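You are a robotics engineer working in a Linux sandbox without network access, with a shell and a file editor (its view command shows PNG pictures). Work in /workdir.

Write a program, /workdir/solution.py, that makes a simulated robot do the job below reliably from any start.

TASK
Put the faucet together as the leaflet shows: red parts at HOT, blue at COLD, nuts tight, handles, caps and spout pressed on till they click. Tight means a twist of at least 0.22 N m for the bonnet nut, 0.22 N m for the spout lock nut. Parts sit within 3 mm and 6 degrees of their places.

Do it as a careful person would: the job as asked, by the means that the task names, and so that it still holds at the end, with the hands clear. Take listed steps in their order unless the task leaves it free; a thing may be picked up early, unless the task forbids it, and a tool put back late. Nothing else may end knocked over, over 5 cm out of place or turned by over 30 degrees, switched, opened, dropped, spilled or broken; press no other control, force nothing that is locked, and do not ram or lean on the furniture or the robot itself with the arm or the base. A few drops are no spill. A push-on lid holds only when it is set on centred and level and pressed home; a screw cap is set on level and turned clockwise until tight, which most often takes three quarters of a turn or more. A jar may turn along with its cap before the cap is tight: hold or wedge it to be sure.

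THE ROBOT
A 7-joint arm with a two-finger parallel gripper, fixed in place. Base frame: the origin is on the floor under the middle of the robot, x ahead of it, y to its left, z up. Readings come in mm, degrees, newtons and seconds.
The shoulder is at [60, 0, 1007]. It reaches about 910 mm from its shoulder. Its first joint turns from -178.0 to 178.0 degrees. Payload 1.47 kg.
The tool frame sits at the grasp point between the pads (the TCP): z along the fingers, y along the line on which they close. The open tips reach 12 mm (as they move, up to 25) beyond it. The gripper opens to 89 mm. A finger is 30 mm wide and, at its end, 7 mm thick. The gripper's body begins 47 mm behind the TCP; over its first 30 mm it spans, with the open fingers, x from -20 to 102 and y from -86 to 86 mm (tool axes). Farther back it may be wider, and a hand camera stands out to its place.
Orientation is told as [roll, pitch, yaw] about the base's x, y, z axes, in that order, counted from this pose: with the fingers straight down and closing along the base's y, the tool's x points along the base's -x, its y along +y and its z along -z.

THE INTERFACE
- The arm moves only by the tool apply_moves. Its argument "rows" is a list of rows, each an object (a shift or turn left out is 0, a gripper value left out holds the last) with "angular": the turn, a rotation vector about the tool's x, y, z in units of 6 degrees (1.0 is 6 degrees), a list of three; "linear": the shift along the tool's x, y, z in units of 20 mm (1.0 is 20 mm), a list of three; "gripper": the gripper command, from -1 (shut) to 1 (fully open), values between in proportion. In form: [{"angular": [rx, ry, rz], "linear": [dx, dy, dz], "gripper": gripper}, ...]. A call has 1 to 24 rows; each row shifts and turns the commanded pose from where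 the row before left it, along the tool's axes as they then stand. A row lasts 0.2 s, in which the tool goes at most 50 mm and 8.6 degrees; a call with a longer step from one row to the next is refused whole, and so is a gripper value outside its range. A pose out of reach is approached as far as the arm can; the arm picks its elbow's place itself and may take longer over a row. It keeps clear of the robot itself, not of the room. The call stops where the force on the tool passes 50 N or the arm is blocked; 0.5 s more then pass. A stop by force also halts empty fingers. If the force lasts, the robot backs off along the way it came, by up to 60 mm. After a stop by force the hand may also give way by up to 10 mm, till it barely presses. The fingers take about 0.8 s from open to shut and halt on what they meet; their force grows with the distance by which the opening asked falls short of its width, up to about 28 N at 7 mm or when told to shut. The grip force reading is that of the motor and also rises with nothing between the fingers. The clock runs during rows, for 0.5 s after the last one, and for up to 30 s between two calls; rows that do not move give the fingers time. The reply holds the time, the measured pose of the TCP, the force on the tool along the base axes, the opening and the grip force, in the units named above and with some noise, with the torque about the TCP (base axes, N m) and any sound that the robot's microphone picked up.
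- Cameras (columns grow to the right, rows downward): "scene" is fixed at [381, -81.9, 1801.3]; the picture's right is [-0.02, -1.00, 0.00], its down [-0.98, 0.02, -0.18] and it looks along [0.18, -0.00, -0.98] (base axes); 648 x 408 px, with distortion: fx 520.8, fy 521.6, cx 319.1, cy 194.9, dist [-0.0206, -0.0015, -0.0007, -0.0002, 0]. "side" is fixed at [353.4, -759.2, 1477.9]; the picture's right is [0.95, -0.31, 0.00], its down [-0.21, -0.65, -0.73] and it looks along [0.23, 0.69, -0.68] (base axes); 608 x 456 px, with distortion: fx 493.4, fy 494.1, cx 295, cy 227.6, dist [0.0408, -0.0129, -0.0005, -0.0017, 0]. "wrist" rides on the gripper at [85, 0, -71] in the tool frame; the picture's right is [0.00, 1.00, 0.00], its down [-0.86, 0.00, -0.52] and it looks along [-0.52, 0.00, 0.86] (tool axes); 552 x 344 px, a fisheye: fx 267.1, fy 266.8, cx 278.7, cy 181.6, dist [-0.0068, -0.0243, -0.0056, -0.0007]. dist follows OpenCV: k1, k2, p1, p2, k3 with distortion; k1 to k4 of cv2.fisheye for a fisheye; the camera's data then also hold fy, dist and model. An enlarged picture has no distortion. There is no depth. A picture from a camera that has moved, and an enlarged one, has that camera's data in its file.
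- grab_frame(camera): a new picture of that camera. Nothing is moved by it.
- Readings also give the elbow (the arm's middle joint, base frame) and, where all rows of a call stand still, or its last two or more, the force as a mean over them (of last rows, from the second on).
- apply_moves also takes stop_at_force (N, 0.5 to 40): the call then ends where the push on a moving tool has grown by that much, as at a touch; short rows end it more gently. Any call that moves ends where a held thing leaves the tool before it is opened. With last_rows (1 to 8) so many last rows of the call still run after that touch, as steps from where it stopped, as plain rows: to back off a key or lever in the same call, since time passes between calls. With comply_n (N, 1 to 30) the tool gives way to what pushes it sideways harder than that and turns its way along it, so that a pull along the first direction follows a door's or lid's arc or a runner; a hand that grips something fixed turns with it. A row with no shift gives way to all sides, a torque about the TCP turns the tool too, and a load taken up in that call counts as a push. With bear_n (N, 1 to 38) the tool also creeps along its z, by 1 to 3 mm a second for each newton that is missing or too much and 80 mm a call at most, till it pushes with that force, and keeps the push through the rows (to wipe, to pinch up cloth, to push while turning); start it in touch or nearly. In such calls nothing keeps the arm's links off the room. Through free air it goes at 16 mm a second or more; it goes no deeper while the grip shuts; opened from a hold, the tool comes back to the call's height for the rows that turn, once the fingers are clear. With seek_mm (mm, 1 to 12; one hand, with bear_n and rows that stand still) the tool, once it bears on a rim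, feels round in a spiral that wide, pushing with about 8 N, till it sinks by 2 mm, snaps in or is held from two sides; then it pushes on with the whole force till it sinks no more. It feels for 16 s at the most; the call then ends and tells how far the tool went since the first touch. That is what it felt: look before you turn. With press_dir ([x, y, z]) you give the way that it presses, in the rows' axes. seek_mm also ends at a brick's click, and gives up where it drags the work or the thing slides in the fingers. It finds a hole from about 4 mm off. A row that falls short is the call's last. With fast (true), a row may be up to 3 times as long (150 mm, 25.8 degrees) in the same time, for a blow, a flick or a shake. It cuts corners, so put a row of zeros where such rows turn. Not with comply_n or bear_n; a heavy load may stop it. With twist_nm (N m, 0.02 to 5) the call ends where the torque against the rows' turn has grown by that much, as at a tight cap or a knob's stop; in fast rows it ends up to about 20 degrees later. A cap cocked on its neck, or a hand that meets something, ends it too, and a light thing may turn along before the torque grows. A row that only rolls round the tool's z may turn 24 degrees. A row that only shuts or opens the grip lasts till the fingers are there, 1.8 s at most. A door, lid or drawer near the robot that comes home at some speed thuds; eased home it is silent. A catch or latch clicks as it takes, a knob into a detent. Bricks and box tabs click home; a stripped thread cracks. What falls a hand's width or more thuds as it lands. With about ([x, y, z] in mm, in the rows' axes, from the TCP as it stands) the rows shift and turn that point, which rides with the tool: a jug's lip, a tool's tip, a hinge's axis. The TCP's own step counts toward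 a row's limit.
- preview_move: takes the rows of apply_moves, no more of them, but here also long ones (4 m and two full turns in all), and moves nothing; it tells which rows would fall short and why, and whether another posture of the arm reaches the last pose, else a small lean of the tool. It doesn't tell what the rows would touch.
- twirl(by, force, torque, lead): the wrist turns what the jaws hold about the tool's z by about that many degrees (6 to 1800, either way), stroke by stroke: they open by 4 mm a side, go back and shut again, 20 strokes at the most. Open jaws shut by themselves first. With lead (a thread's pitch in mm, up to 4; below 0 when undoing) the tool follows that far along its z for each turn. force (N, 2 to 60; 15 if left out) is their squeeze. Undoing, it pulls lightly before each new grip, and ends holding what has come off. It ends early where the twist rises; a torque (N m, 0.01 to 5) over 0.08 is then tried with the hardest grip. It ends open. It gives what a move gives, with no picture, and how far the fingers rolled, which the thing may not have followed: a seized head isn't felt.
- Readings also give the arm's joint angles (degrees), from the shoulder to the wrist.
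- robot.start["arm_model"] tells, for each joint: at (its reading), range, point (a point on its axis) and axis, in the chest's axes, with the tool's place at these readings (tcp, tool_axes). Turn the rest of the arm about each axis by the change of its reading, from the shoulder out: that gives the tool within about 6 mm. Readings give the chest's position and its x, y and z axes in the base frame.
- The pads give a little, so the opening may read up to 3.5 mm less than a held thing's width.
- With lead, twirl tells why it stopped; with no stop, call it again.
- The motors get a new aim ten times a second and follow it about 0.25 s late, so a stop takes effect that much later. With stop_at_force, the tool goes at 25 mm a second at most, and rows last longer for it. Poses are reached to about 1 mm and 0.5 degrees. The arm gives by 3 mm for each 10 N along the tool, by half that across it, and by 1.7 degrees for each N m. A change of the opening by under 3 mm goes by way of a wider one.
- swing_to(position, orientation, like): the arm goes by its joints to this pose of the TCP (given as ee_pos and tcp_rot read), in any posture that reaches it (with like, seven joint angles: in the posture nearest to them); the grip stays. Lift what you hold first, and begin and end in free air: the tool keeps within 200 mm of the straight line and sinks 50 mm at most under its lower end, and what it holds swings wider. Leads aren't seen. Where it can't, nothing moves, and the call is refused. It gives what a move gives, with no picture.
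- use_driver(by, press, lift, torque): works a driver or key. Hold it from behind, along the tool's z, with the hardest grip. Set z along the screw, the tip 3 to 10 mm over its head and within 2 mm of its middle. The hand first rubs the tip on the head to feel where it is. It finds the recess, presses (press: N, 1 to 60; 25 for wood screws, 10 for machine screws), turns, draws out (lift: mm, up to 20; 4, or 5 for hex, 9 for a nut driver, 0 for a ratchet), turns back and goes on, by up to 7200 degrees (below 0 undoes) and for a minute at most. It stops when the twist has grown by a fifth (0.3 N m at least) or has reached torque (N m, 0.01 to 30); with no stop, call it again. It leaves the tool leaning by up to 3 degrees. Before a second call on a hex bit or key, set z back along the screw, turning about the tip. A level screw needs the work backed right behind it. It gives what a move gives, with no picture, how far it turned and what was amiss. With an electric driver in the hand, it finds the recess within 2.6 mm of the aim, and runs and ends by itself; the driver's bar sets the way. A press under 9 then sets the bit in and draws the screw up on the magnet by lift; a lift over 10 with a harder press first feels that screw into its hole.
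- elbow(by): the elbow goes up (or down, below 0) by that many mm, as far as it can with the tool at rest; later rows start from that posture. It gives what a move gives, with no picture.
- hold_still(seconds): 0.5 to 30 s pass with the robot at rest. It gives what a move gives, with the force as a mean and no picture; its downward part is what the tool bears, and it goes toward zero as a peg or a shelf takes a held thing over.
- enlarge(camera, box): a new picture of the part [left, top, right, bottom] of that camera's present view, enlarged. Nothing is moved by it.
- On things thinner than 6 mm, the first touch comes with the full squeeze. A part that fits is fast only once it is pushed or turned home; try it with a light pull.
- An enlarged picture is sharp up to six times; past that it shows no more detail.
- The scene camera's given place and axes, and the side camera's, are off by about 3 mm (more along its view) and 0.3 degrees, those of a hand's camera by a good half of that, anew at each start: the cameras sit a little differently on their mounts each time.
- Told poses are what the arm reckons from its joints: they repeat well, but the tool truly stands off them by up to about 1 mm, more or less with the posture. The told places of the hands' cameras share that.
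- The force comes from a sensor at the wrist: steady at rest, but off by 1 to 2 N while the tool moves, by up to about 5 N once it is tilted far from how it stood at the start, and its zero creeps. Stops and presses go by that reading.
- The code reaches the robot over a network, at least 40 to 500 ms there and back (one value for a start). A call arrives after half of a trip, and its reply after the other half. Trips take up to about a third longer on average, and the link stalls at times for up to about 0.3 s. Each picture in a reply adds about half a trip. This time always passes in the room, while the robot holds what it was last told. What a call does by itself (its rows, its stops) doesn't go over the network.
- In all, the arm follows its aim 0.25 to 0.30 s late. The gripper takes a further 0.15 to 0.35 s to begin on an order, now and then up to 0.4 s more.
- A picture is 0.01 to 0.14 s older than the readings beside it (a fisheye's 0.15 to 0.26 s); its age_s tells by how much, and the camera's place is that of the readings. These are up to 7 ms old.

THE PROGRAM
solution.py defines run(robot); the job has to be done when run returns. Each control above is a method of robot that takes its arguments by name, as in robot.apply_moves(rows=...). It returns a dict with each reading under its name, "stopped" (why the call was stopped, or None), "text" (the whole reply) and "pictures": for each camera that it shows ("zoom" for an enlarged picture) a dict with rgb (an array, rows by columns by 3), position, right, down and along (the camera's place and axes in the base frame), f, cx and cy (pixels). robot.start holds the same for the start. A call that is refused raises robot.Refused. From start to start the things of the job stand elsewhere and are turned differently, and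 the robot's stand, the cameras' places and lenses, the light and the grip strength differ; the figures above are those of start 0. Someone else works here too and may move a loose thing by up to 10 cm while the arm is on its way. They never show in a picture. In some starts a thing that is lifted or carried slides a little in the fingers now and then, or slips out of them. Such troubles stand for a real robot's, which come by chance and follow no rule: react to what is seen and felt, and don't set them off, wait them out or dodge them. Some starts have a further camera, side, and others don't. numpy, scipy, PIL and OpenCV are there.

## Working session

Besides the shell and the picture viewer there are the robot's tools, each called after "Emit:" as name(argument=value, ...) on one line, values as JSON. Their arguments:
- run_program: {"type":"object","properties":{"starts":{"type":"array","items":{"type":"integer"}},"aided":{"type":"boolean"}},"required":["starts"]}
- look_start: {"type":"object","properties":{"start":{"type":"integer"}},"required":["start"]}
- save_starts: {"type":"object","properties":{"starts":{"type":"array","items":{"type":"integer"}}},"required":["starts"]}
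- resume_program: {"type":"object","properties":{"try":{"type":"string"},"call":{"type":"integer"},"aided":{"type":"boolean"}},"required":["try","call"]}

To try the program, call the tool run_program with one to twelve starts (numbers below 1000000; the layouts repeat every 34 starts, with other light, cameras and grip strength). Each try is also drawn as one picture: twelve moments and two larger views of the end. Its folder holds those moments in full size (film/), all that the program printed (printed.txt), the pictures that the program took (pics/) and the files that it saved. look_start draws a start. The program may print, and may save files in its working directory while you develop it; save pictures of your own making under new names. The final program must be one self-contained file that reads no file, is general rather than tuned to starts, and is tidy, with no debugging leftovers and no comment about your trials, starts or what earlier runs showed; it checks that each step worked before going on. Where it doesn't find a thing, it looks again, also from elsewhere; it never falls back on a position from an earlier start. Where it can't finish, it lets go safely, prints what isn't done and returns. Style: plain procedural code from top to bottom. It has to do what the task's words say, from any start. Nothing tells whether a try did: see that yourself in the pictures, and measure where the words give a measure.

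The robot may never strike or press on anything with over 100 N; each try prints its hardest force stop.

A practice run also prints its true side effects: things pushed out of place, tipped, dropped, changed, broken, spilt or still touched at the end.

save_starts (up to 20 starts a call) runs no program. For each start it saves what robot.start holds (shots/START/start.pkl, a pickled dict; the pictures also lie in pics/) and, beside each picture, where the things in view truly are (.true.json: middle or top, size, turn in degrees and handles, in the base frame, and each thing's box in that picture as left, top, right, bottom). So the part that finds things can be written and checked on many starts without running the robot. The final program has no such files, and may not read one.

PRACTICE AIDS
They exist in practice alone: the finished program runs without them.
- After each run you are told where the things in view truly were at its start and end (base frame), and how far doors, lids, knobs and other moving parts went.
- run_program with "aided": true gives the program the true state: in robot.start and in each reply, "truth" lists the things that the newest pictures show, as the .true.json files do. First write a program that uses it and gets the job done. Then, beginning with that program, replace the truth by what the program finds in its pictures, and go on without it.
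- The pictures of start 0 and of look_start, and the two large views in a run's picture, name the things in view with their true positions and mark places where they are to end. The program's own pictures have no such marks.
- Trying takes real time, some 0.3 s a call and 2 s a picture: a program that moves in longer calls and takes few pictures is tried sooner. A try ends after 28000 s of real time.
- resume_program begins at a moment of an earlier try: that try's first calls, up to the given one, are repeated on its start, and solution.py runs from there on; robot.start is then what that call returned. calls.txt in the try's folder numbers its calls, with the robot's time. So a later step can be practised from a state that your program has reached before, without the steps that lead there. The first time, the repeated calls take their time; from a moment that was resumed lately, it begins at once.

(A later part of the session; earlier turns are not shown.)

```bash
cd /workdir; ls; ls src dev runs | head -120; wc -l src/*.py; cat src/a_base.py src/b_space.py
```

```text
dev
pics
runs
shots
solution.py
src
start0
dev:
__pycache__
base.py
build.py
cal13.npy
collect.py
data.py
exp_core.py
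fits.py
geo.py
hooks.py
lib.py
m1.py
m2.py
m3.py
meas.py
mkresume.py
mock.py
mont.py
resumed.py
show.py
t_col.py
t_deck.py
t_det.py
t_det0.py
t_dims.py
t_fix.py
t_plan.py
t_rod.py
tiplib.py
tipper.py

runs:
002_start0
003_start0
004_start13
005_start13
006_start13
007_start13
008_start13
009_start13
010_start13
011_start13
012_start13
013_start13
014_start13
015_start13
016_start1
016_start8
017_start1
017_start8
018_start0
018_start13
018_start14
018_start18
018_start3
018_start5
018_start6
018_start7
019_start0
019_start13
020_start1
020_start13
021_start13
021_start2
022_start1
022_start4
023_start4
024_start4
025_start1
025_start10
025_start11
025_start12
025_start4
025_start9
026_start12
026_start5
027_start12
028_start12
029_start5

src:
a_base.py
b_space.py
c_see.py
d_parts.py
da_find.py
db_steps.py
e_grasp.py
f_handle.py
g_run.py
  148 src/a_base.py
  193 src/b_space.py
  282 src/c_see.py
  106 src/d_parts.py
  159 src/da_find.py
   34 src/db_steps.py
  119 src/e_grasp.py
  278 src/f_handle.py
   18 src/g_run.py
 1337 total
"""Puts the widespread faucet together as its leaflet shows.

Lengths are in mm and angles in degrees. Once the deck is found, places are told in its
frame: the origin is on the floor under the middle post, x points to the leaflet, y to the
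HOT side and z up. A pose of the hand is [x, y, z, heading, lean]: the TCP, the direction
in which the hand's camera stands out, and how far the fingers point that way.
"""
from itertools import product
from types import SimpleNamespace

import cv2
import numpy as np
from scipy.ndimage import maximum_filter1d, uniform_filter1d
from scipy.optimize import least_squares
from scipy.sparse import csr_matrix
from scipy.sparse.csgraph import dijkstra
from scipy.spatial import cKDTree
from scipy.spatial.transform import Rotation

TABLE = 740.0
DECK = 798.0
HOT, MIDDLE, COLD, ROD_HOLE = (0.0, 101.6), (0.0, 0.0), (0.0, -101.6), (38.0, 0.0)
FINGERS_DOWN = np.diag([-1.0, 1.0, -1.0])
UP = np.array([0.0, 0.0, 1.0])
WIDE_OPEN = 88.8

# What is known at the moment: the robot's readings, the deck's place and the parts.
S = SimpleNamespace()


class Trouble(Exception):
    """A step did not work."""


# ---------------------------------------------------------------- frames and robot calls

def about(axis, angle):
    return Rotation.from_euler(axis, angle, degrees=True).as_matrix()


def unit(vector):
    return vector / (np.linalg.norm(vector, axis=-1, keepdims=True) + 1e-12)


def wrap(angle, period=360):
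    return (angle + period / 2) % period - period / 2


def bearing(vector):
    return np.degrees(np.arctan2(vector[1], vector[0]))


def hand_axes(heading, lean):
    return about("z", heading + 180) @ FINGERS_DOWN @ about("y", lean)


def outward(place):
    """The direction from the shoulder to a place."""
    return bearing(place[:2] - S.shoulder[:2])


def make_pose(tcp, heading, lean):
    return np.r_[tcp, outward(tcp) + wrap(heading - outward(tcp)), lean]


def shifted(pose, shift):
    return pose + np.r_[shift, 0, 0]


def note(reply):
    S.reply = reply
    S.opening = reply["opening"]
    S.shoulder = S.frame.T @ (np.add(reply["chest position"], [60, 0, 0]) - S.origin)
    S.tcp = S.frame.T @ (reply["ee_pos"] - S.origin)
    S.axes = S.frame.T @ about("xyz", reply["tcp_rot"]) @ FINGERS_DOWN
    S.force = S.frame.T @ reply["ft_force"]
    S.pose = make_pose(S.tcp, bearing(S.axes[:, 1]) + 90, np.degrees(np.arcsin(S.axes[2, 0])))
    S.clicked = S.clicked or "snap" in reply["text"] or "click" in reply["text"]
    return reply


def move_frame(place, turn):
    """Puts the frame's origin at a place of the present frame and turns it."""
    S.origin = S.origin + S.frame @ [place[0], place[1], 0]
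    S.frame = S.frame @ about("z", turn)
    note(S.reply)


def send(rows, **options):
    """Runs rows; True if they all ran."""
    for first in range(0, len(rows), 24):
        reply = note(S.robot.apply_moves(rows=rows[first:first + 24], **options))
        if reply["stopped"] or "out of reach" in reply["text"]:
            return False
    return True


def grip_value(opening):
    return float(np.clip(2 * opening / WIDE_OPEN - 1, -1, 1))


def set_grip(opening):
    send([{"gripper": grip_value(opening)}])


def nudge(shift, **options):
    """Shifts the hand by a few mm, however it is turned."""
    return send([{"linear": (S.axes.T @ shift / 20).tolist()}, {}, {}], **options)


def steps_between(start, end, pace):
    count = max(np.linalg.norm(end[:3] - start[:3]) / pace, np.linalg.norm(end[3:] - start[3:]) / 6.5)
    return np.linspace(start, end, int(count) + 2)[1:]


def rows_through(poses, widest_turn):
    rows, tcp, axes = [], S.tcp, S.axes
    for pose in poses:
        turn = Rotation.from_matrix(axes.T @ hand_axes(*pose[3:])).as_rotvec(degrees=True)
        turn *= min(1, widest_turn / (np.linalg.norm(turn) + 1e-9))
        rows.append({"linear": (axes.T @ (pose[:3] - tcp) / 20).tolist(), "angular": (turn / 6).tolist()})
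        tcp, axes = pose[:3], axes @ Rotation.from_rotvec(turn, degrees=True).as_matrix()
    return rows


def follow(poses, pace=35.0, rest=1, opening=None, **options):
    """Moves the hand through these poses, `pace` mm a row; True if nothing stopped it."""
    steps = np.vstack([steps_between(a, b, pace) for a, b in zip([S.pose, *poses], poses)])
    rows = rows_through(steps, 8.5) + [{} for _ in range(rest)]
    if opening is not None:
        rows[0]["gripper"] = grip_value(opening)
    return send(rows, **options)


def can_follow(poses):
    """Whether the arm gets through these poses from the posture that it is in."""
    some = [poses[k] for k in np.unique(np.linspace(0, len(poses) - 1, 24).round().astype(int))]
    return "fall short" not in S.robot.preview_move(rows=rows_through(some, 180))["text"]


def swing(pose):
    """Goes to a pose in free air by the joints, with the elbow upright."""
    tcp = S.origin + S.frame @ pose[:3]
    turn = Rotation.from_matrix(S.frame @ hand_axes(*pose[3:]) @ FINGERS_DOWN).as_euler("xyz", degrees=True)
    posture = [bearing(tcp - [60, 0, 0]), 0, 0, 100, 0, 70, outward(pose) - pose[3]]
    note(S.robot.swing_to(position=tcp.tolist(), orientation=turn.tolist(), like=[float(a) for a in posture]))


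# ---------------------------------------------------------------- room to move

def block(x0, x1, y0, y1, top, bottom=TABLE):
    return [(x0 + x1) / 2, (y0 + y1) / 2, (x1 - x0) / 2, (y1 - y0) / 2, 0, bottom, top, 0]


def column(place, radius, top, bottom=TABLE):
    return [place[0], place[1], 0, 0, radius, bottom, top, 0]


def solids_of(part):
    """A part as upright columns, or else as balls."""
    if part.kind == "spout" or part.axes[2, 2] < 0.98:
        return [[x, y, 0, 0, 0, z, z, radius] for x, y, z, radius in balls_of(part)]
    return [column(part.foot, radius, part.foot[2] + top) for radius, top in KINDS[part.kind].bulk]


def solids(without=(), over=0.0):
    """All that stands on the table and is higher than `over`."""
    found = [block(-45, 56, -160, 160, 750.5), block(-38, 54, -142, 142, 786), block(-42, 54, -142, 142, DECK, 784),
             column(HOT, 14, 822), column(COLD, 14, 822), column(MIDDLE, 14, 822), column(MIDDLE, 8.5, 858)]
    found += S.stands
    for part in S.loose + S.fitted:
        if not any(part is other for other in without):
            found += solids_of(part)
    found = np.array(found, np.float32)
    return found[found[:, 6] + found[:, 7] > over]


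def sideways(x, y, things):
    """How far each place is from each solid's core, seen from above."""
    dx = np.abs(x[:, None] - things[:, 0]) - things[:, 2]
    dy = np.abs(y[:, None] - things[:, 1]) - things[:, 3]
    return np.hypot(np.maximum(dx, 0), np.maximum(dy, 0)) + np.minimum(np.maximum(dx, dy), 0) - things[:, 4]


def distances(points, things):
    """How far each point is from the nearest of the solids and the leaflet."""
    x, y, z = np.asarray(points, np.float32).T
    nearest = np.maximum(np.maximum((87 - x) * 0.866 + (z - TABLE) * 0.5, np.abs(y) - 217), z - 1010)
    things = things[things[:, 6] > z.min() - 60]
    if len(things):
        side, above = sideways(x, y, things), np.maximum(z[:, None] - things[:, 6], things[:, 5] - z[:, None])
        apart = np.where((side > 0) & (above > 0), np.hypot(side, above), np.maximum(side, above)) - things[:, 7]
        nearest = np.minimum(nearest, apart.min(axis=1))
    return nearest


def tip_reach(opening):
    """How far the finger tips stand beyond the TCP."""
    return np.sqrt(55 ** 2 - (opening / 2 - 8) ** 2) - 29.5


def lattice(low, high, counts, radius):
    points = np.array(list(product(*[np.linspace(*span) for span in zip(low, high, counts)])))
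    return np.c_[points, np.full(len(points), radius)]


def hand_balls(opening, trim=0.0):
    """The hand as balls [x, y, z, radius] in the tool's frame; they are generous unless trimmed."""
    tip, inner = tip_reach(opening), opening / 2
    elbow = np.interp(opening, [0, 31, 58, 89], [51, 66, 76, 86]) - 6
    elbow_z = np.interp(opening, [0, 31, 58, 89], [-39, -46, -56, -68])
    finger = np.vstack([
        lattice([-16, inner, tip - 7], [16, inner + 7, tip], [7, 2, 2], 0),
        lattice([-16, inner, tip - 38], [16, inner + 13, tip - 7], [5, 2, 5], 0),
        np.linspace([0, inner + 10, tip - 46, 11], [0, elbow, elbow_z, 10], 6),
        np.linspace([0, elbow, elbow_z, 10], [0, 40, -100, 14], 5)])
    body = np.vstack([
        lattice([-14, -44, -54], [22, 44, -54], [4, 8, 1], 10),
        lattice([-14, -39, -105], [18, 39, -70], [2, 5, 3], 16),
        lattice([-49, -10, -114], [-40, 10, -88], [2, 3, 3], 11),
        np.linspace([0, 0, -130, 44], [0, 0, -280, 56], 6),
        np.linspace([35, 0, -125, 15], [85, 0, -92, 15], 5),
        [[92, 0, -80, 23]]])
    balls = np.vstack([finger, finger * [1, -1, 1, 1], body])
    return np.c_[balls[:, :3], np.maximum(balls[:, 3] - trim, 0)]


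def room(pose, balls, things):
    """The least gap between the hand at a pose and the things about it."""
    points = pose[:3] + balls[:, :3] @ hand_axes(*pose[3:]).T
    return (distances(points, things) - balls[:, 3]).min()


def reachable(pose, leeway=0):
    """Whether the arm gets to a pose without stretching fully or winding up its wrist."""
    along = hand_axes(*pose[3:])[:, 2]
    wrist = pose[:3] - 247 * along - S.shoulder
    ahead = wrist @ along
    span = np.hypot(ahead, np.linalg.norm(wrist - ahead * along) - 76)
    return span < 636 + leeway and np.hypot(*wrist[:2]) > 170 and abs(pose[3] - outward(pose)) < 160


def clear_height(pose, balls, things, gap):
    """How high the TCP must be for the hand to pass over all that is under it."""
    x, y, z = np.float32(balls[:, :3] @ hand_axes(*pose[3:]).T + [pose[0], pose[1], 0]).T
    radius = np.float32(balls[:, 3] + gap)
    over = (radius[:, None] + things[:, 7]) ** 2 - np.maximum(sideways(x, y, things), 0) ** 2
    heights = np.where(over > 0, things[:, 6] + np.sqrt(np.abs(over)), TABLE + radius[:, None]).max(axis=1)
    over = radius ** 2 - np.maximum(np.abs(y) - 217, 0) ** 2
    leaflet = np.minimum(TABLE + (x - 87) * 1.732 + np.sqrt(np.abs(over)), 1010) + np.sqrt(np.abs(over))
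    return (np.maximum(heights, leaflet * (over > 0)) - z).max()


def cheapest_track(start, goal, least_height):
    """The poses on the way between two that stays lowest, and away from the table's edges."""
    low, high = np.minimum(start, goal)[:2] - [130, 90], np.maximum(start, goal)[:2] + [50, 90]
    cells = np.vstack([start[:2], goal[:2], list(product(np.arange(low[0], high[0], 14), np.arange(low[1], high[1], 14)))])
    come, left = (np.linalg.norm(cells - pose[:2], axis=1)[:, None] for pose in (start, goal))
    poses = start + (goal - start) * come / (come + left + 1e-9)
    poses[:, :2] = cells
    poses[:, 2] = [least_height(pose) for pose in poses]
    near_edge, behind_deck = (cells[:, 0] < -205) | (np.abs(cells[:, 1]) > 285), cells[:, 0] > 40
    costs = 1 + ((poses[:, 2] - poses[:, 2].min()) / 14) ** 1.5 + 3 * near_edge + 30 * behind_deck
    costs += [1e4 * (not reachable(pose)) + 100 * (not reachable(shifted(pose, [6, 0, 30]))) for pose in poses]
    a, b = cKDTree(cells).query_pairs(21, output_type="ndarray").T
    links = csr_matrix(((np.linalg.norm(cells[a] - cells[b], axis=1) + 0.1) * (costs[a] + costs[b]), (a, b)), (len(cells),) * 2)
    towards, track = dijkstra(links, directed=False, indices=1, return_predecessors=True)[1], [0]
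    while track[-1] != 1:
        track.append(towards[track[-1]])
    return [start, *uniform_filter1d(poses[track], 3, axis=0)[1:-1], goal]


def drawn_in(pose):
    return shifted(pose, about("z", outward(pose)) @ [-70, 0, 0])


def plan_route(start, goal, opening):
    """Poses that lead to a goal over all that is in the way, or None; a held part is carried low."""
    openings = np.linspace(S.opening, opening, int(abs(opening - S.opening) / 30) + 2)
    balls, things = np.vstack([hand_balls(width) for width in openings[bool(S.held):]]), solids()
    if S.held:
        balls = np.vstack([balls, balls_of(S.held)])
    else:
        things = np.vstack([things, np.float32(block(-900, 900, -900, 900, TABLE + 58))])
    for gap, manner in product((10, 5), ("lowest", "drawn in") if S.held else ("straight", "drawn in", "lowest")):
        def least_height(pose):
            return max(clear_height(pose, balls, things, gap), 0 if S.held else pose[2])

        track = [start, drawn_in(start), drawn_in(goal), goal] if manner == "drawn in" else [start, goal]
        if manner == "lowest":
            track = cheapest_track(start, goal, least_height)
        poses = np.vstack([start] + [steps_between(a, b, 22 if S.held else 36) for a, b in zip(track, track[1:])])
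        between = [least_height((a + b) / 2) for a, b in zip(poses, poses[1:])]
        poses[:, 2] = maximum_filter1d([least_height(pose) for pose in poses], 3)
        poses[:, 2] = np.max([poses[:, 2], between + [0], [0] + between], axis=0)
        poses[0, 2], poses[-1, 2] = max(poses[0, 2], start[2]), max(poses[-1, 2], goal[2])
        plumb = np.vstack([steps_between(start, poses[0], 10), steps_between(goal, poses[-1], 10)])
        if all(reachable(pose, 5) for pose in poses[len(poses) // 8:]) and \
                all(room(pose, balls, solids()) > min(room(start, balls, solids()) - 2, 0) for pose in plumb):
            route = [start, *poses, goal]
            return [b for a, b in zip(route, route[1:]) if np.abs(b - a).max() > 0.5] or [goal]
    return None


def travel(goal, opening=None):
    """Takes the hand to a pose; if it is stopped, the way that it came is its way out."""
    start, route = S.pose, plan_route(S.pose, goal, S.opening if opening is None else opening)
    if route is None:
        raise Trouble("no free way for the hand")
    if not follow(route, 22 if S.held else 37, 2, opening):
        passed = np.argmin([np.linalg.norm(pose - S.pose) for pose in route])
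        S.way_out = [start, *route[:passed]][::-1][:4]
        raise Trouble("the arm was stopped on its way")


def home():
    """A pose high over the front of the table."""
    return make_pose(np.array([-180, 0, 1070.0]), outward(np.zeros(3)), 0)


def can_travel(goal, opening, *then):
    """Whether there is a way to a goal, and on through further poses, that the arm can follow."""
    route = plan_route(S.pose, goal, opening)
    return route is not None and can_follow([*route, *then])


def right_posture():
    """Brings the arm back into its upright posture if its elbow has wandered or its wrist has flipped."""
    _, _, upper_arm, _, forearm, wrist, _ = S.reply["joint angles"]
    if abs(upper_arm) < 60 and abs(forearm) < 100 and wrist > 10:
        return
    for _ in range(2):
        for x, (turn, lean) in product((-180, -100), ((0, 0), (0, 55), (S.pose[3] - outward(S.pose), S.pose[4]), (60, 30), (-60, 30))):
            place = np.array([x, np.clip(S.pose[1], -120, 120), 1060])
            pose = make_pose(place, outward(place) + turn, lean)
            if can_travel(pose, S.opening):
                travel(pose)
                swing(home())
                return
        note(S.robot.elbow(by=300))
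    raise Trouble("the arm could not be brought upright")
```

```bash
cd /workdir; cat src/c_see.py src/d_parts.py src/da_find.py
```

```text
# ---------------------------------------------------------------- cameras

def view_of(picture, on_hand):
    """A picture with its camera in the deck's frame."""
    eye = S.frame.T @ (picture["position"] - S.origin)
    axes = np.array([picture["right"], picture["down"], picture["along"]]) @ S.frame
    rgb = cv2.GaussianBlur(picture["rgb"].astype(np.float32), (0, 0), 0.8) * np.float32(S.balance if on_hand else 1)
    view = SimpleNamespace(
        rgb=rgb, eye=eye, axes=axes, hand=S.axes,
        focus=np.array([picture["f"], picture.get("fy", picture["f"])]), centre=np.array([picture["cx"], picture["cy"]]),
        model=picture.get("model"), dist=picture.get("dist"))
    return remounted(view, S.mount) if on_hand else view


def remounted(view, error):
    """A view of the hand's camera, shifted and turned by an error told in the tool's frame."""
    turn = Rotation.from_rotvec(view.hand @ error[3:6], degrees=True).as_matrix()
    return SimpleNamespace(**{**vars(view), "eye": view.eye + view.hand @ error[:3], "axes": view.axes @ turn.T})


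def project(view, points):
    local = (points - view.eye) @ view.axes.T
    flat = local[..., :2] / np.maximum(local[..., 2:], 1e-3)
    radius = np.linalg.norm(flat, axis=-1, keepdims=True) + 1e-9
    if view.model == "fisheye":
        angle = np.arctan(radius)
        flat = flat / radius * angle * np.polyval([*view.dist[::-1], 1], angle ** 2)
    elif view.model:
        flat = flat * np.polyval([view.dist[1], view.dist[0], 1], np.minimum(radius, 1.2) ** 2)
    return flat * view.focus + view.centre


def sample(image, pixels):
    """The image's values at these pixels, zero outside of it."""
    pixels = np.clip(pixels, -9, 9999).astype(np.float32)
    grid = pixels.reshape(-1, pixels.shape[-2], 2)
    return cv2.remap(image, grid, None, cv2.INTER_LINEAR).reshape(*pixels.shape[:-1], -1)


def in_picture(view, pixels):
    return ((pixels > 2) & (pixels < np.array(view.rgb.shape[1::-1]) - 3)).all(axis=-1)


def grab(camera):
    return view_of(S.robot.grab_frame(camera=camera)["pictures"][camera], camera == "wrist")


def zoom(points):
    """An enlarged picture of the hand's camera that shows these points."""
    pixels = project(S.lens, (np.asarray(points) - S.tcp) @ S.axes)
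    low, high = pixels.min(axis=0), pixels.max(axis=0)
    size = np.array(S.lens.rgb.shape[1::-1])
    middle, half = np.clip((low + high) / 2, 30, size - 30), np.maximum((high - low) / 2 + 4, 30)
    box = np.r_[np.maximum(middle - half, 0), np.minimum(middle + half, size)]
    reply = S.robot.enlarge(camera="wrist", box=[int(side) for side in box])
    return view_of(reply["pictures"]["zoom"], True)


def around(place, radius):
    """Points on the outline of a ball, as the hand's camera sees it."""
    return place + radius * np.vstack([S.axes @ S.lens.axes[:2].T @ [a, b] for a, b in ((1, 0), (-1, 0), (0, 1), (0, -1))])


def rays_to(eye, points):
    """Points on the first stretch of the way from each of these points to the camera."""
    return points[:, None] + np.linspace(5, 140, 46)[:, None] * unit(eye - points)[:, None]


def in_sight(eye, points, things):
    """Which points are not hidden by these solids."""
    return distances(rays_to(eye, points).reshape(-1, 3), things).reshape(len(points), -1).min(axis=1) > 1.5


def past_fingers(eye, points):
    """Which points are not hidden by the fingers."""
    x, y, z = np.moveaxis((rays_to(eye, points) - S.tcp) @ S.axes, -1, 0)
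    aside = np.abs(y) - S.opening / 2
    return ~((np.abs(x) < 17) & (aside > -0.7) & (aside < 18) & (z < tip_reach(S.opening) + 2)).any(axis=1)


def look_at(place, distance, turn=0.0, slant=0.0, screens=None):
    """Brings the hand's camera to look at a place, `slant` off the vertical from the side `turn` if it can."""
    things, balls = solids(), hand_balls(WIDE_OPEN)
    wanted = about("z", outward(place) + turn) @ about("y", slant) @ -UP
    options = []
    for side, lean in product(range(-120, 121, 20), range(-12, 63, 6)):
        axes = hand_axes(outward(place) + side, lean)
        sight = axes @ about("y", -18) @ UP
        pose = make_pose(place - distance * sight - axes @ S.lens.eye, outward(place) + side, lean)
        options.append((np.linalg.norm(sight - wanted) + abs(side - turn) / 600, pose, place - distance * sight))
    for _, pose, eye in sorted(options, key=lambda option: option[0]):
        if reachable(pose) and room(pose, balls, things) > 20 and \
                (screens is None or in_sight(eye, place[None], screens)[0]) and plan_route(S.pose, pose, WIDE_OPEN):
            travel(pose, WIDE_OPEN)
            return
    raise Trouble("no place to look from")


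# ---------------------------------------------------------------- fitting outlines to edges

def circle(centre, radius, start=0, end=360, count=36):
    """Points of a level circle, each with its tangent."""
    angles = np.radians(start + (end - start) * (np.arange(count) + 0.5) / count)
    spokes = np.c_[np.cos(angles), np.sin(angles), 0 * angles]
    return np.c_[centre + radius * spokes, np.cross(UP, spokes)]


def line(start, end, count=10):
    points = np.linspace(start, end, count + 2)[1:-1]
    return np.c_[points, np.tile(unit(np.subtract(end, start)), (count, 1))]


def placed(outline, origin, axes):
    return np.c_[outline[:, :3] @ axes.T + origin, outline[:, 3:] @ axes.T]


def find_edges(view, outline, reach):
    """The strongest edges within `reach` of an outline: pixels, and normals in mm a pixel (zero if none)."""
    pixels = project(view, outline[:, :3])
    along = unit(project(view, outline[:, :3] + 0.1 * outline[:, 3:]) - pixels)
    normals = along[:, ::-1] * [1, -1]
    scale = view.focus[0] / np.mean((outline[:, :3] - view.eye) @ view.axes[2])
    half = int(np.clip(2 * reach * scale, 4, 120))
    offsets = np.arange(-half, half + 1) / 2
    probes = pixels[:, None] + offsets[:, None] * normals[:, None]
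    colours = np.sqrt(sample(view.rgb, probes) * 255 + 200)
    slope = np.linalg.norm(colours[:, 2:] - colours[:, :-2], axis=2)
    best = (slope * (1 - 0.5 * np.abs(offsets[1:-1]) / offsets[-1])).argmax(axis=1)
    inner = np.clip(best, 1, slope.shape[1] - 2)
    before, peak, after = (slope[np.arange(len(best)), inner + step] for step in (-1, 0, 1))
    offset = offsets[inner + 1] + 0.25 * np.clip((before - after) / np.minimum(before - 2 * peak + after, -1e-6), -2, 2)
    good = in_picture(view, probes).all(axis=1) & (peak > 2.5) & (best == inner)
    return pixels + offset[:, None] * normals, normals / scale * good[:, None]


def fit(model, start, reaches, spread):
    """Fits a model, which gives (view, outline) pairs for its values, to the pictures' edges.

    `spread` tells how far each value may be expected to be from its start. Gives the values
    and the share of the outlines' points that lie on an edge.
    """
    start = values = np.array(start, float)
    for reach in reaches:
        edges = [find_edges(view, outline, reach) for view, outline in model(values)]

        def misses(values):
            return np.concatenate([((project(view, outline[:, :3]) - pixels) * normals).sum(axis=1)
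                                   for (view, outline), (pixels, normals) in zip(model(values), edges)])

        def costs(values):
            soft = reach / 5
            miss = misses(values) / soft
            return np.r_[np.sign(miss) * np.sqrt(np.log1p(miss ** 2)), 2 * (values - start) / spread]

        values = least_squares(costs, values, max_nfev=8).x
    pixel = np.concatenate([np.linalg.norm(normals, axis=1) for _, normals in edges])
    return values, np.mean((np.abs(misses(values)) < 0.3 + 0.9 * pixel) & (pixel > 0))


def edge_field(view, place, blur):
    """The way the edges run at each pixel, as a doubled angle that weighs 1 on clear edges."""
    scale = view.focus[0] / ((place - view.eye) @ view.axes[2])
    colours = cv2.GaussianBlur(np.sqrt(view.rgb * 255 + 200), (0, 0), max(0.5 * blur * scale, 0.3))
    dy, dx = (slope * scale * blur for slope in np.gradient(colours, axis=(0, 1)))
    strength = (dx * dx + dy * dy).sum(axis=2) + 30
    field = np.dstack([(dy * dy - dx * dx).sum(axis=2), -2 * (dx * dy).sum(axis=2)]) / strength[..., None]
    return cv2.GaussianBlur(field.astype(np.float32), (0, 0), max(0.5 * blur * scale, 0.3))


def match(view, field, outline, shifts):
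    """How well an outline lies on the edges for each of these shifts of it."""
    pixels = project(view, outline[:, :3])
    x, y = unit(project(view, outline[:, :3] + 0.1 * outline[:, 3:]) - pixels).T
    found = sample(field, project(view, shifts.reshape(-1, 1, 3) + outline[:, :3]))
    return (found * np.c_[x * x - y * y, 2 * x * y]).sum(axis=2).mean(axis=1).reshape(shifts.shape[:-1])


# ---------------------------------------------------------------- the deck

def shades(colours):
    """How red, blue and white colours are."""
    red, green, blue = np.moveaxis(colours, -1, 0)
    total = red + green + blue + 30
    return (red - 1.5 * green) / total, (blue - red) / total, colours.min(axis=-1) / (colours.max(axis=-1) + 40)


def level_grid(xs, ys, height):
    x, y = np.meshgrid(xs, ys, indexing="ij")
    return np.stack([x, y, np.full(x.shape, height)], axis=-1)


def deck_top():
    """Points on the plain white of the deck."""
    return level_grid(np.linspace(-22, 46, 5), [-134, -60, -45, 45, 60, 134], DECK).reshape(-1, 3)


def spot_deck(view, middle, span):
    """The deck's place and turn from a red and a blue label on a white top, or None."""
    grid = level_grid(middle[0] + np.arange(-span, span, 2.0), middle[1] + np.arange(-span, span, 2.0), DECK)
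    red, blue, _ = shades(sample(view.rgb, project(view, grid)))
    labels = []
    for mask in (red > 0.1, blue > 0.04):
        count, blobs, stats, _ = cv2.connectedComponentsWithStats(mask.astype(np.uint8))
        labels.append([grid[blobs == k].mean(axis=0) for k in range(1, count) if 20 < stats[k, 4] < 400])
    beside = level_grid(np.linspace(-30, 40, 5), [-175, -160, 160, 175], DECK).reshape(-1, 3)
    best, best_score = None, 0.12
    for hot, cold in product(*labels):
        misfit = abs(np.linalg.norm(hot - cold) - 203)
        if misfit < 14:
            turn = bearing(hot - cold) - 90
            origin = (hot + cold) / 2 + about("z", turn) @ [35, 0, -DECK]
            on, off = (shades(sample(view.rgb, project(view, origin + points @ about("z", turn).T)))[2]
                       for points in (deck_top(), beside))
            score = np.percentile(on, 20) - np.median(off) - misfit / 200
            if score > best_score:
                best, best_score = (origin, turn), score
    return best


def deck_outline():
    corners = [(-39.8, -15), (-30, -15), (-30, 15), (-39.8, 15)]
    lines = [line([-41.8, -80, DECK], [-41.8, 80, DECK], 24), line([54.2, -140, DECK], [54.2, 140, DECK], 30),
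             circle([*ROD_HOLE, DECK], 3.65, count=12), circle([*MIDDLE, 858], 6.55, count=16)]
    for _, y in (HOT, COLD):
        lines += [line([a[0], y + a[1], DECK], [b[0], y + b[1], DECK], 6) for a, b in zip(corners, corners[1:] + corners)]
        lines += [line([-42, 141.9 * np.sign(y), DECK], [54, 141.9 * np.sign(y), DECK], 14), circle([0, y, 822], 10.4, count=20)]
    return np.vstack(lines)


def search_deck():
    """Looks for the deck with the fixed cameras, and then with the hand's from several sides."""
    fixed = [camera for camera in ("scene", "side") if camera in S.robot.start["pictures"]]
    for direction in (None, 0, 50, -50, 100, -100):
        if direction is not None:
            swing(make_pose(S.shoulder + about("z", direction) @ [330, 0, 130], direction, 40))
        for camera in fixed + ["wrist"]:
            found = spot_deck(grab(camera), S.shoulder + [200, 0, 0], 800)
            if found:
                return found
    raise Trouble("the deck was not found")


def measure_deck():
    """Finds the deck, makes it the frame, and learns how the hand's camera sits."""
    move_frame(*search_deck())
    centre = np.array([0, 0, DECK])
    swing(make_pose(np.array([-150, 0, 1080.0]), outward(centre), 10))
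    outline, views = deck_outline(), []
    for turn, slant, distance in ((0, 0, 330), (-80, 20, 270), (80, 20, 270)):
        look_at(centre + [-25, 0, 0], distance, turn, slant)
        if not views:
            found = spot_deck(grab("wrist"), centre, 220)
            if not found:
                raise Trouble("the deck was not found again from near by")
            move_frame(*found)
        views.append(zoom(np.vstack([outline[:, :3] + shift for shift in ([9, 9, 0], [-9, -9, 0])])))

    def model(values):
        deck = placed(outline, np.r_[values[6:8], 0], about("z", values[8]))
        return [(remounted(view, values), deck) for view in views]

    field, shifts = edge_field(views[0], centre, 1.5), level_grid(*[np.arange(-14, 15, 1.5)] * 2, 0)
    scores = {turn: match(views[0], field, placed(outline, 0, about("z", turn)), shifts) for turn in np.arange(-7, 7.1, 0.7)}
    turn = max(scores, key=lambda turn: scores[turn].max())
    start = np.r_[np.zeros(6), shifts.reshape(-1, 3)[scores[turn].argmax(), :2], turn]
    values, share = fit(model, start, (5, 3, 2, 1), np.array([2, 2, 2, 0.3, 0.3, 0.3, 9, 9, 3]))
    if share < 0.5:
        raise Trouble("the deck could not be measured")
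    white = np.median(sample(views[0].rgb, project(views[0], deck_top())), axis=0)
    S.mount, S.balance = values[:6], white.mean() / white
    move_frame(values[6:8], values[8])


def begin(robot):
    S.robot, S.origin, S.frame, S.mount, S.balance = robot, np.zeros(3), np.eye(3), np.zeros(6), np.ones(3)
    S.loose, S.fitted, S.stands, S.rack_holes, S.way_out = [], [], [], np.zeros((0, 3)), []
    S.held, S.clicked, S.off_centre, S.homes = None, False, [0.0], {}
    note(robot.hold_still(seconds=0.5))
    S.lens = grab("wrist")
    S.lens.eye, S.lens.axes = (S.lens.eye - S.tcp) @ S.axes, S.lens.axes @ S.axes


# ---------------------------------------------------------------- the parts

def kind(count, width, low, high, rise, bulk, rims, walls=(), lowest=None, period=None):
    """A kind of part; heights count from its foot.

    width: what the fingers close on. low, high: the span in which the finger tips may
    end, and lowest: the same if it is only set down on the table. rise: the middle of the
    grip over the tips. period: the turn after which it looks the same, if it is not round. bulk: (radius,
    top) of columns that enclose it. rims: (radius, height, arc) of the circles that show,
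    the arc being 1 for the side near the camera, -1 for the far side and 0 for all round.
    walls: (radius, bottom, top) of the cylinders whose sides show.
    """
    return SimpleNamespace(count=count, width=width, low=low, high=high, rise=rise, bulk=bulk, rims=rims,
                           walls=walls, lowest=lowest or low, period=period)


KINDS = {
    "ring": kind(3, 54, 1.0, 4.6, 3, [(27, 8)], [(14.85, 8, 0), (26.7, 7.8, -1), (26.75, 0.2, 1)]),
    "cartridge": kind(2, 8, 36, 48, 11, [(9, 32), (4, 62)],
                      [(8.7, 31.8, 0), (2.8, 62, 0), (8.75, 24, 1), (8.75, 6, 1)], [(4, 36, 60)]),
    "bonnet nut": kind(2, 35, 5, 13, 7, [(18, 22)], [(5, 21.8, 0), (17.6, 20.6, 0)]),
    "lock nut": kind(1, 35, 2, 7.5, 4, [(18, 12)], [(14.55, 12, 0), (17.6, 12, -1)]),
    "bell": kind(2, 44.5, 14, 24, 9, [(26, 7), (22.5, 35)], [(5.3, 35, 0), (22, 34.3, 0)]),
    "collar": kind(1, 44.5, 8, 14, 6, [(26, 7), (22.5, 22)], [(9.3, 22, 0), (22, 21.4, 0)]),
    "handle": kind(2, 43.2, 5, 8.5, 11, [(28.5, 23), (12, 26)], [(5.15, 26, 0), (10.5, 26, 0)],
                   lowest=1.5, period=90),
    "cap": kind(2, 17.6, 7.5, 11, 3, [(9, 14)], [(8.65, 12.85, -1), (8.75, 6, 1)], lowest=1.5),
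    "rod": kind(1, 15, 103, 114, 8, [(7.5, 122)], [(6.7, 122, 0)], [(7.5, 108, 120), (3, 2, 50), (3, 56, 100)]),
    "spout": kind(1, 21, 0, 0, 0, [], [(14, 0.2, 1), (14, 59.5, 1), (11, 64, 1)], [(14, 2, 58)], period=360),
}

# The rims and walls of what the parts are put on; heights count from the deck.
MATES = {
    "valve": ([(10.4, 24, 0), (13.6, 23.8, -1)], []),
    "post": ([(6.55, 60, 0)], [(8.5, 36, 56)]),
    "stem": ([(2.8, 62, 0)], [(4, 46, 60)]),
    "hub": ([(5.15, 74, 0), (10.5, 74, 0)], []),
    "hole": ([(3.65, 0, 0)], []),
}

# (shade, radius, height) of circles on each kind of part; "own" is red or blue.
LOOKS = {
    "ring": [("dark", 18, 8), ("dark", 24, 8), ("lit", 3, 0)],
    "cartridge": [("own", 6.6, 32), ("metal", 1.2, 62)],
    "bonnet nut": [("gold", 11, 22), ("dark", 2.2, 22)],
    "lock nut": [("pale", 16.2, 12), ("not pale", 4, 0)],
    "bell": [("pale", 9, 35), ("pale", 16, 35), ("dark", 2.2, 35)],
    "collar": [("pale", 15, 22), ("not pale", 6, 22)],
    "handle": [("pale", 7.8, 26)],
    "cap": [("own", 6, 14), ("own", 1.5, 14)],
}


def make_part(name, foot, turn=0.0, colour=None):
    return SimpleNamespace(kind=name, colour=colour, foot=np.array(foot, float), axes=about("z", turn))


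def moved(part, origin, axes):
    """The part as it is told in a frame in which its present frame has this origin and these axes."""
    return SimpleNamespace(**{**vars(part), "foot": origin + axes @ part.foot, "axes": axes @ part.axes})


def spout_curve(angles):
    """Points on the middle line of the spout's bend, from its foot; 0 is over the socket."""
    angles = np.radians(angles)
    return np.c_[45 * np.cos(angles) - 45, 0 * angles, 78 + 45 * np.sin(angles)]


def balls_of(part):
    """A part as balls [x, y, z, radius]."""
    if part.kind == "spout":
        balls = np.vstack([np.linspace([0, 0, 8, 14], [0, 0, 70, 14], 5), np.c_[spout_curve(np.arange(0, 181, 15)), [11] * 13]])
    else:
        balls = np.vstack([np.c_[circle([0, 0, height], radius - 3, count=10)[:, :3], [3] * 10]
                           for radius, top in KINDS[part.kind].bulk
                           for height in np.linspace(3, top - 3, int(top / 16) + 2)])
    return np.c_[part.foot + balls[:, :3] @ part.axes.T, balls[:, 3]]


def tube(points, radius, eye):
    """The two sides of a tube along these points as seen from `eye`, but for where it is seen end on."""
    across = np.cross(unit(np.gradient(points, axis=0)), unit(points - eye))
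    sides = [points + sign * unit(across) * np.reshape(radius, (-1, 1)) for sign in (1, -1)]
    return np.vstack([np.c_[side, unit(np.gradient(side, axis=0))][np.linalg.norm(across, axis=1) > 0.35] for side in sides])


def outline_of(part, eye=None, held=False):
    """The edges that a part shows to a camera at `eye`; without one, the rims that show from any side."""
    rims, walls = MATES.get(part.kind) or (KINDS[part.kind].rims, KINDS[part.kind].walls)
    if eye is None:
        lines = [circle([0, 0, height], radius, count=24) for radius, height, arc in rims if arc <= 0]
        return placed(np.vstack(lines), part.foot, part.axes)
    eye = (eye - part.foot) @ part.axes
    lines = []
    for radius, height, arc in rims:
        middle, half = bearing(eye) + 180 * (arc < 0), 80 if arc else 180
        lines.append(circle([0, 0, height], radius, middle - half, middle + half, 20 if arc else 36))
    lines += [tube(np.linspace([0, 0, low], [0, 0, top], 8), radius, eye) for radius, low, top in walls]
    if part.kind == "handle":
        arm = np.array([[14, 0, 17.5], [16.5, 0, 17.5], [19, 0, 17.5], [21.5, 0, 17.5], [24, 0, 17.5]])
        lines += [tube(arm @ about("z", turn).T, [3.3, 3.5, 4.0, 4.9, 5.4], eye) for turn in (0, 90, 180, 270)]
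    if part.kind == "spout" and not held:
        lines.append(tube(spout_curve(np.linspace(0, 170, 36)), 10.5, eye))
    return placed(np.vstack(lines), part.foot, part.axes)


# ---------------------------------------------------------------- finding the parts

def shade_masks(view):
    red, green, blue = np.moveaxis(view.rgb, -1, 0)
    total = red + green + blue + 30
    light = view.rgb.mean(axis=2) / np.percentile(view.rgb.mean(axis=2), 80)
    pale = (np.ptp(view.rgb, axis=2) < 0.1 * total) & (light > 0.25)
    masks = {"dark": light < 0.4, "lit": light > 0.35, "pale": pale, "not pale": ~pale,
             "gold": green - blue > 0.165 * total, "metal": pale | (green - blue > 0.12 * total),
             "red": (red - 1.5 * green > 0.18 * total) & (green - blue < 0.13 * total), "blue": blue - red > 0.1 * total}
    return {shade: mask.astype(np.float32) for shade, mask in masks.items()}


def nudged(part, shift, turn, pivot):
    """The part turned by a rotation vector about a pivot, and shifted."""
    rotation = Rotation.from_rotvec(turn, degrees=True).as_matrix()
    return moved(part, pivot + shift - rotation @ pivot, rotation)


def refine(part, view, outline, spread=None, reaches=(2.5, 1.2), axes=np.eye(3), pivot=None):
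    """The part, moved so that its outline fits a picture, and how well it fits.

    `spread` tells how far it may be off along and about the axes; without it, the part stands on a level.
    """
    spread = np.array(spread or (6, 6, 0, 0, 0, 15 if KINDS[part.kind].period else 0))
    freedom = np.eye(6)[spread > 0]
    own = placed(outline, -part.foot @ part.axes, part.axes.T)

    def fitted(values):
        shift, turn = (values @ freedom).reshape(2, 3) @ axes.T
        return nudged(part, shift, turn, part.foot if pivot is None else pivot)

    def model(values):
        there = fitted(values)
        return [(view, placed(own, there.foot, there.axes))]

    values, share = fit(model, np.zeros(len(freedom)), reaches, freedom @ spread)
    return fitted(values), share


def fit_score(part, view, field):
    return match(view, field, outline_of(part, view.eye), np.zeros((1, 3)))[0]


def spot(view, feet, names):
    """The parts of these kinds that seem to stand at some of these places; each has a score."""
    masks, field = shade_masks(view), edge_field(view, feet.mean(axis=0), 1.2)
    found = []
    for name in names:
        for colour in ("red", "blue") if LOOKS[name][0][0] == "own" else (None,):
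            places = feet
            for shade, radius, height in LOOKS[name]:
                if len(places):
                    probes = places[:, None] + circle([0, 0, height], radius, count=8)[:, :3]
                    share = sample(masks[shade.replace("own", str(colour))], project(view, probes)).mean(axis=(1, 2))
                    places = places[share > (0.45 if name == "cartridge" else 0.7)]
            if not len(places):
                continue
            places, middle = places[:30000], places.mean(axis=0)
            scores = match(view, field, outline_of(make_part(name, middle)), places - middle)
            for _ in range(KINDS[name].count + 2):
                if scores.max() < 0.3:
                    break
                foot = places[scores.argmax()]
                scores[np.linalg.norm(places - foot, axis=1) < 15] = 0
                options = [make_part(name, foot, turn, colour) for turn in (range(0, 90, 5) if name == "handle" else [0])]
                part = max(options, key=lambda option: fit_score(option, view, field))
                part, share = refine(part, view, outline_of(part, view.eye))
                part.score = (share + fit_score(part, view, field)) / 2
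                found.append(part)
    return found


def table_places(middle, span, step=2.0, height=TABLE):
    feet = level_grid(*[np.arange(-span, span, step) + at for at in middle[:2]], height).reshape(-1, 3)
    return feet[(feet[:, 0] > -290) & (feet[:, 0] < 250) & (np.abs(feet[:, 1]) < 350)]


def standing_places(middle, span):
    """Places about a middle at which a part can stand: on the table, on the deck and in the rack."""
    on_deck = level_grid(np.arange(-42, 55, 2.0), np.arange(-142, 143, 2.0), DECK).reshape(-1, 3)
    feet = np.vstack([table_places(middle, span), on_deck])
    feet = np.vstack([feet[distances(feet + 6 * UP, solids(S.loose)) > 5], S.rack_holes])
    return feet[np.abs(feet - middle)[:, :2].max(axis=1) < span]


def stand_outlines(part, eye):
    """The edges of the lift rod and of its rack, or of the spout and of its peg."""
    if part.kind == "spout":
        lines = tube(spout_curve(np.linspace(20, 160, 24)), 10.5, (eye - part.foot) @ part.axes), circle([0, 0, 0], 23.9, -125, 125, 40)
    else:
        corners = np.array([(18.5, -22, 18), (-128, -22, 18), (-128, 22, 18), (18.5, 22, 18)])
        rack = [line(a, b) for a, b in zip(corners, corners[1:])] + [circle([x, 0, 18], 9.3, count=20) for x in (-50, -105)]
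        lines = circle([0, 0, 122], 6.7, count=30), np.vstack(rack)
    return [placed(outline, part.foot, part.axes) for outline in lines]


def find_stands(sights):
    """Finds the lift rod in its rack and the spout on its peg."""
    found = []
    for name, height in (("rod", 744), ("spout", 748)):
        options = []
        for middle, view in sights:
            feet, part = table_places(middle, 140, 2.0, height), make_part(name, [*middle[:2], height])
            field = edge_field(view, middle, 1.5)
            scores = np.min([match(view, field, outline, feet - part.foot) for outline in stand_outlines(part, view.eye)], axis=0)
            options.append((scores.max(), feet[scores.argmax()], view))
        score, foot, view = max(options, key=lambda option: option[0])
        if score < 0.42:
            return False
        part = make_part(name, foot)
        found.append(refine(part, view, np.vstack(stand_outlines(part, view.eye)))[0])
    rod, spout = found
    x, y, _ = rod.foot
    S.stands = [block(x - 130, x + 19, y - 22.5, y + 22.5, 763), block(x - 17, x + 18, y - 17, y + 17, 791),
                column(spout.foot, 24, 748), column(spout.foot, 9, 771)]
    S.rack_holes, S.loose = rod.foot + [[-50, 0, 0], [-105, 0, 0]], found
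    S.homes = {part.kind: part.foot for part in found}
    return True


def still_wanted():
    """The kind and colour of each small part that is not fitted yet."""
    return [(step.kind, step.colour) for step in STEPS[len(S.fitted):] if step.kind in LOOKS]


def sort_out(found):
    """Takes the best of the finds as the loose parts; gives what is still missing."""
    missing, chosen = still_wanted(), []
    for part in sorted(found, key=lambda part: -part.score):
        clear = all(np.linalg.norm((part.foot - other.foot)[:2]) > KINDS[part.kind].bulk[0][0] + KINDS[other.kind].bulk[0][0] - 9
                    for other in chosen)
        if part.score > 0.55 and clear and (part.kind, part.colour) in missing:
            missing.remove((part.kind, part.colour))
            chosen.append(part)
    S.loose = [part for part in S.loose if part.kind not in LOOKS] + chosen
    return missing


def survey():
    """Looks the table over from above until all the parts are found, also from other sides."""
    rounds = (((60, 250), (-150, 215), (-150, 0), (-150, -215), (50, -250)),
              ((170, -280), (-60, -270), (-220, -110), (-40, 0), (-220, 110), (-60, 270), (170, 280)))
    names, sights, found, searched = {name for name, _ in still_wanted()}, [], [], 0
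    for middles in rounds:
        for x, y in middles:
            middle = np.array([x, y, TABLE + 20])
            look_at(middle, 350)
            sights.append((middle, zoom(around(middle, 150))))
        if S.stands or find_stands(sights):
            for middle, view in sights[searched:]:
                found += spot(view, standing_places(middle, 190), sorted(names))
            searched = len(sights)
            if not sort_out(found):
                return
    if not S.stands:
        raise Trouble("the lift rod or the spout was not found")
```

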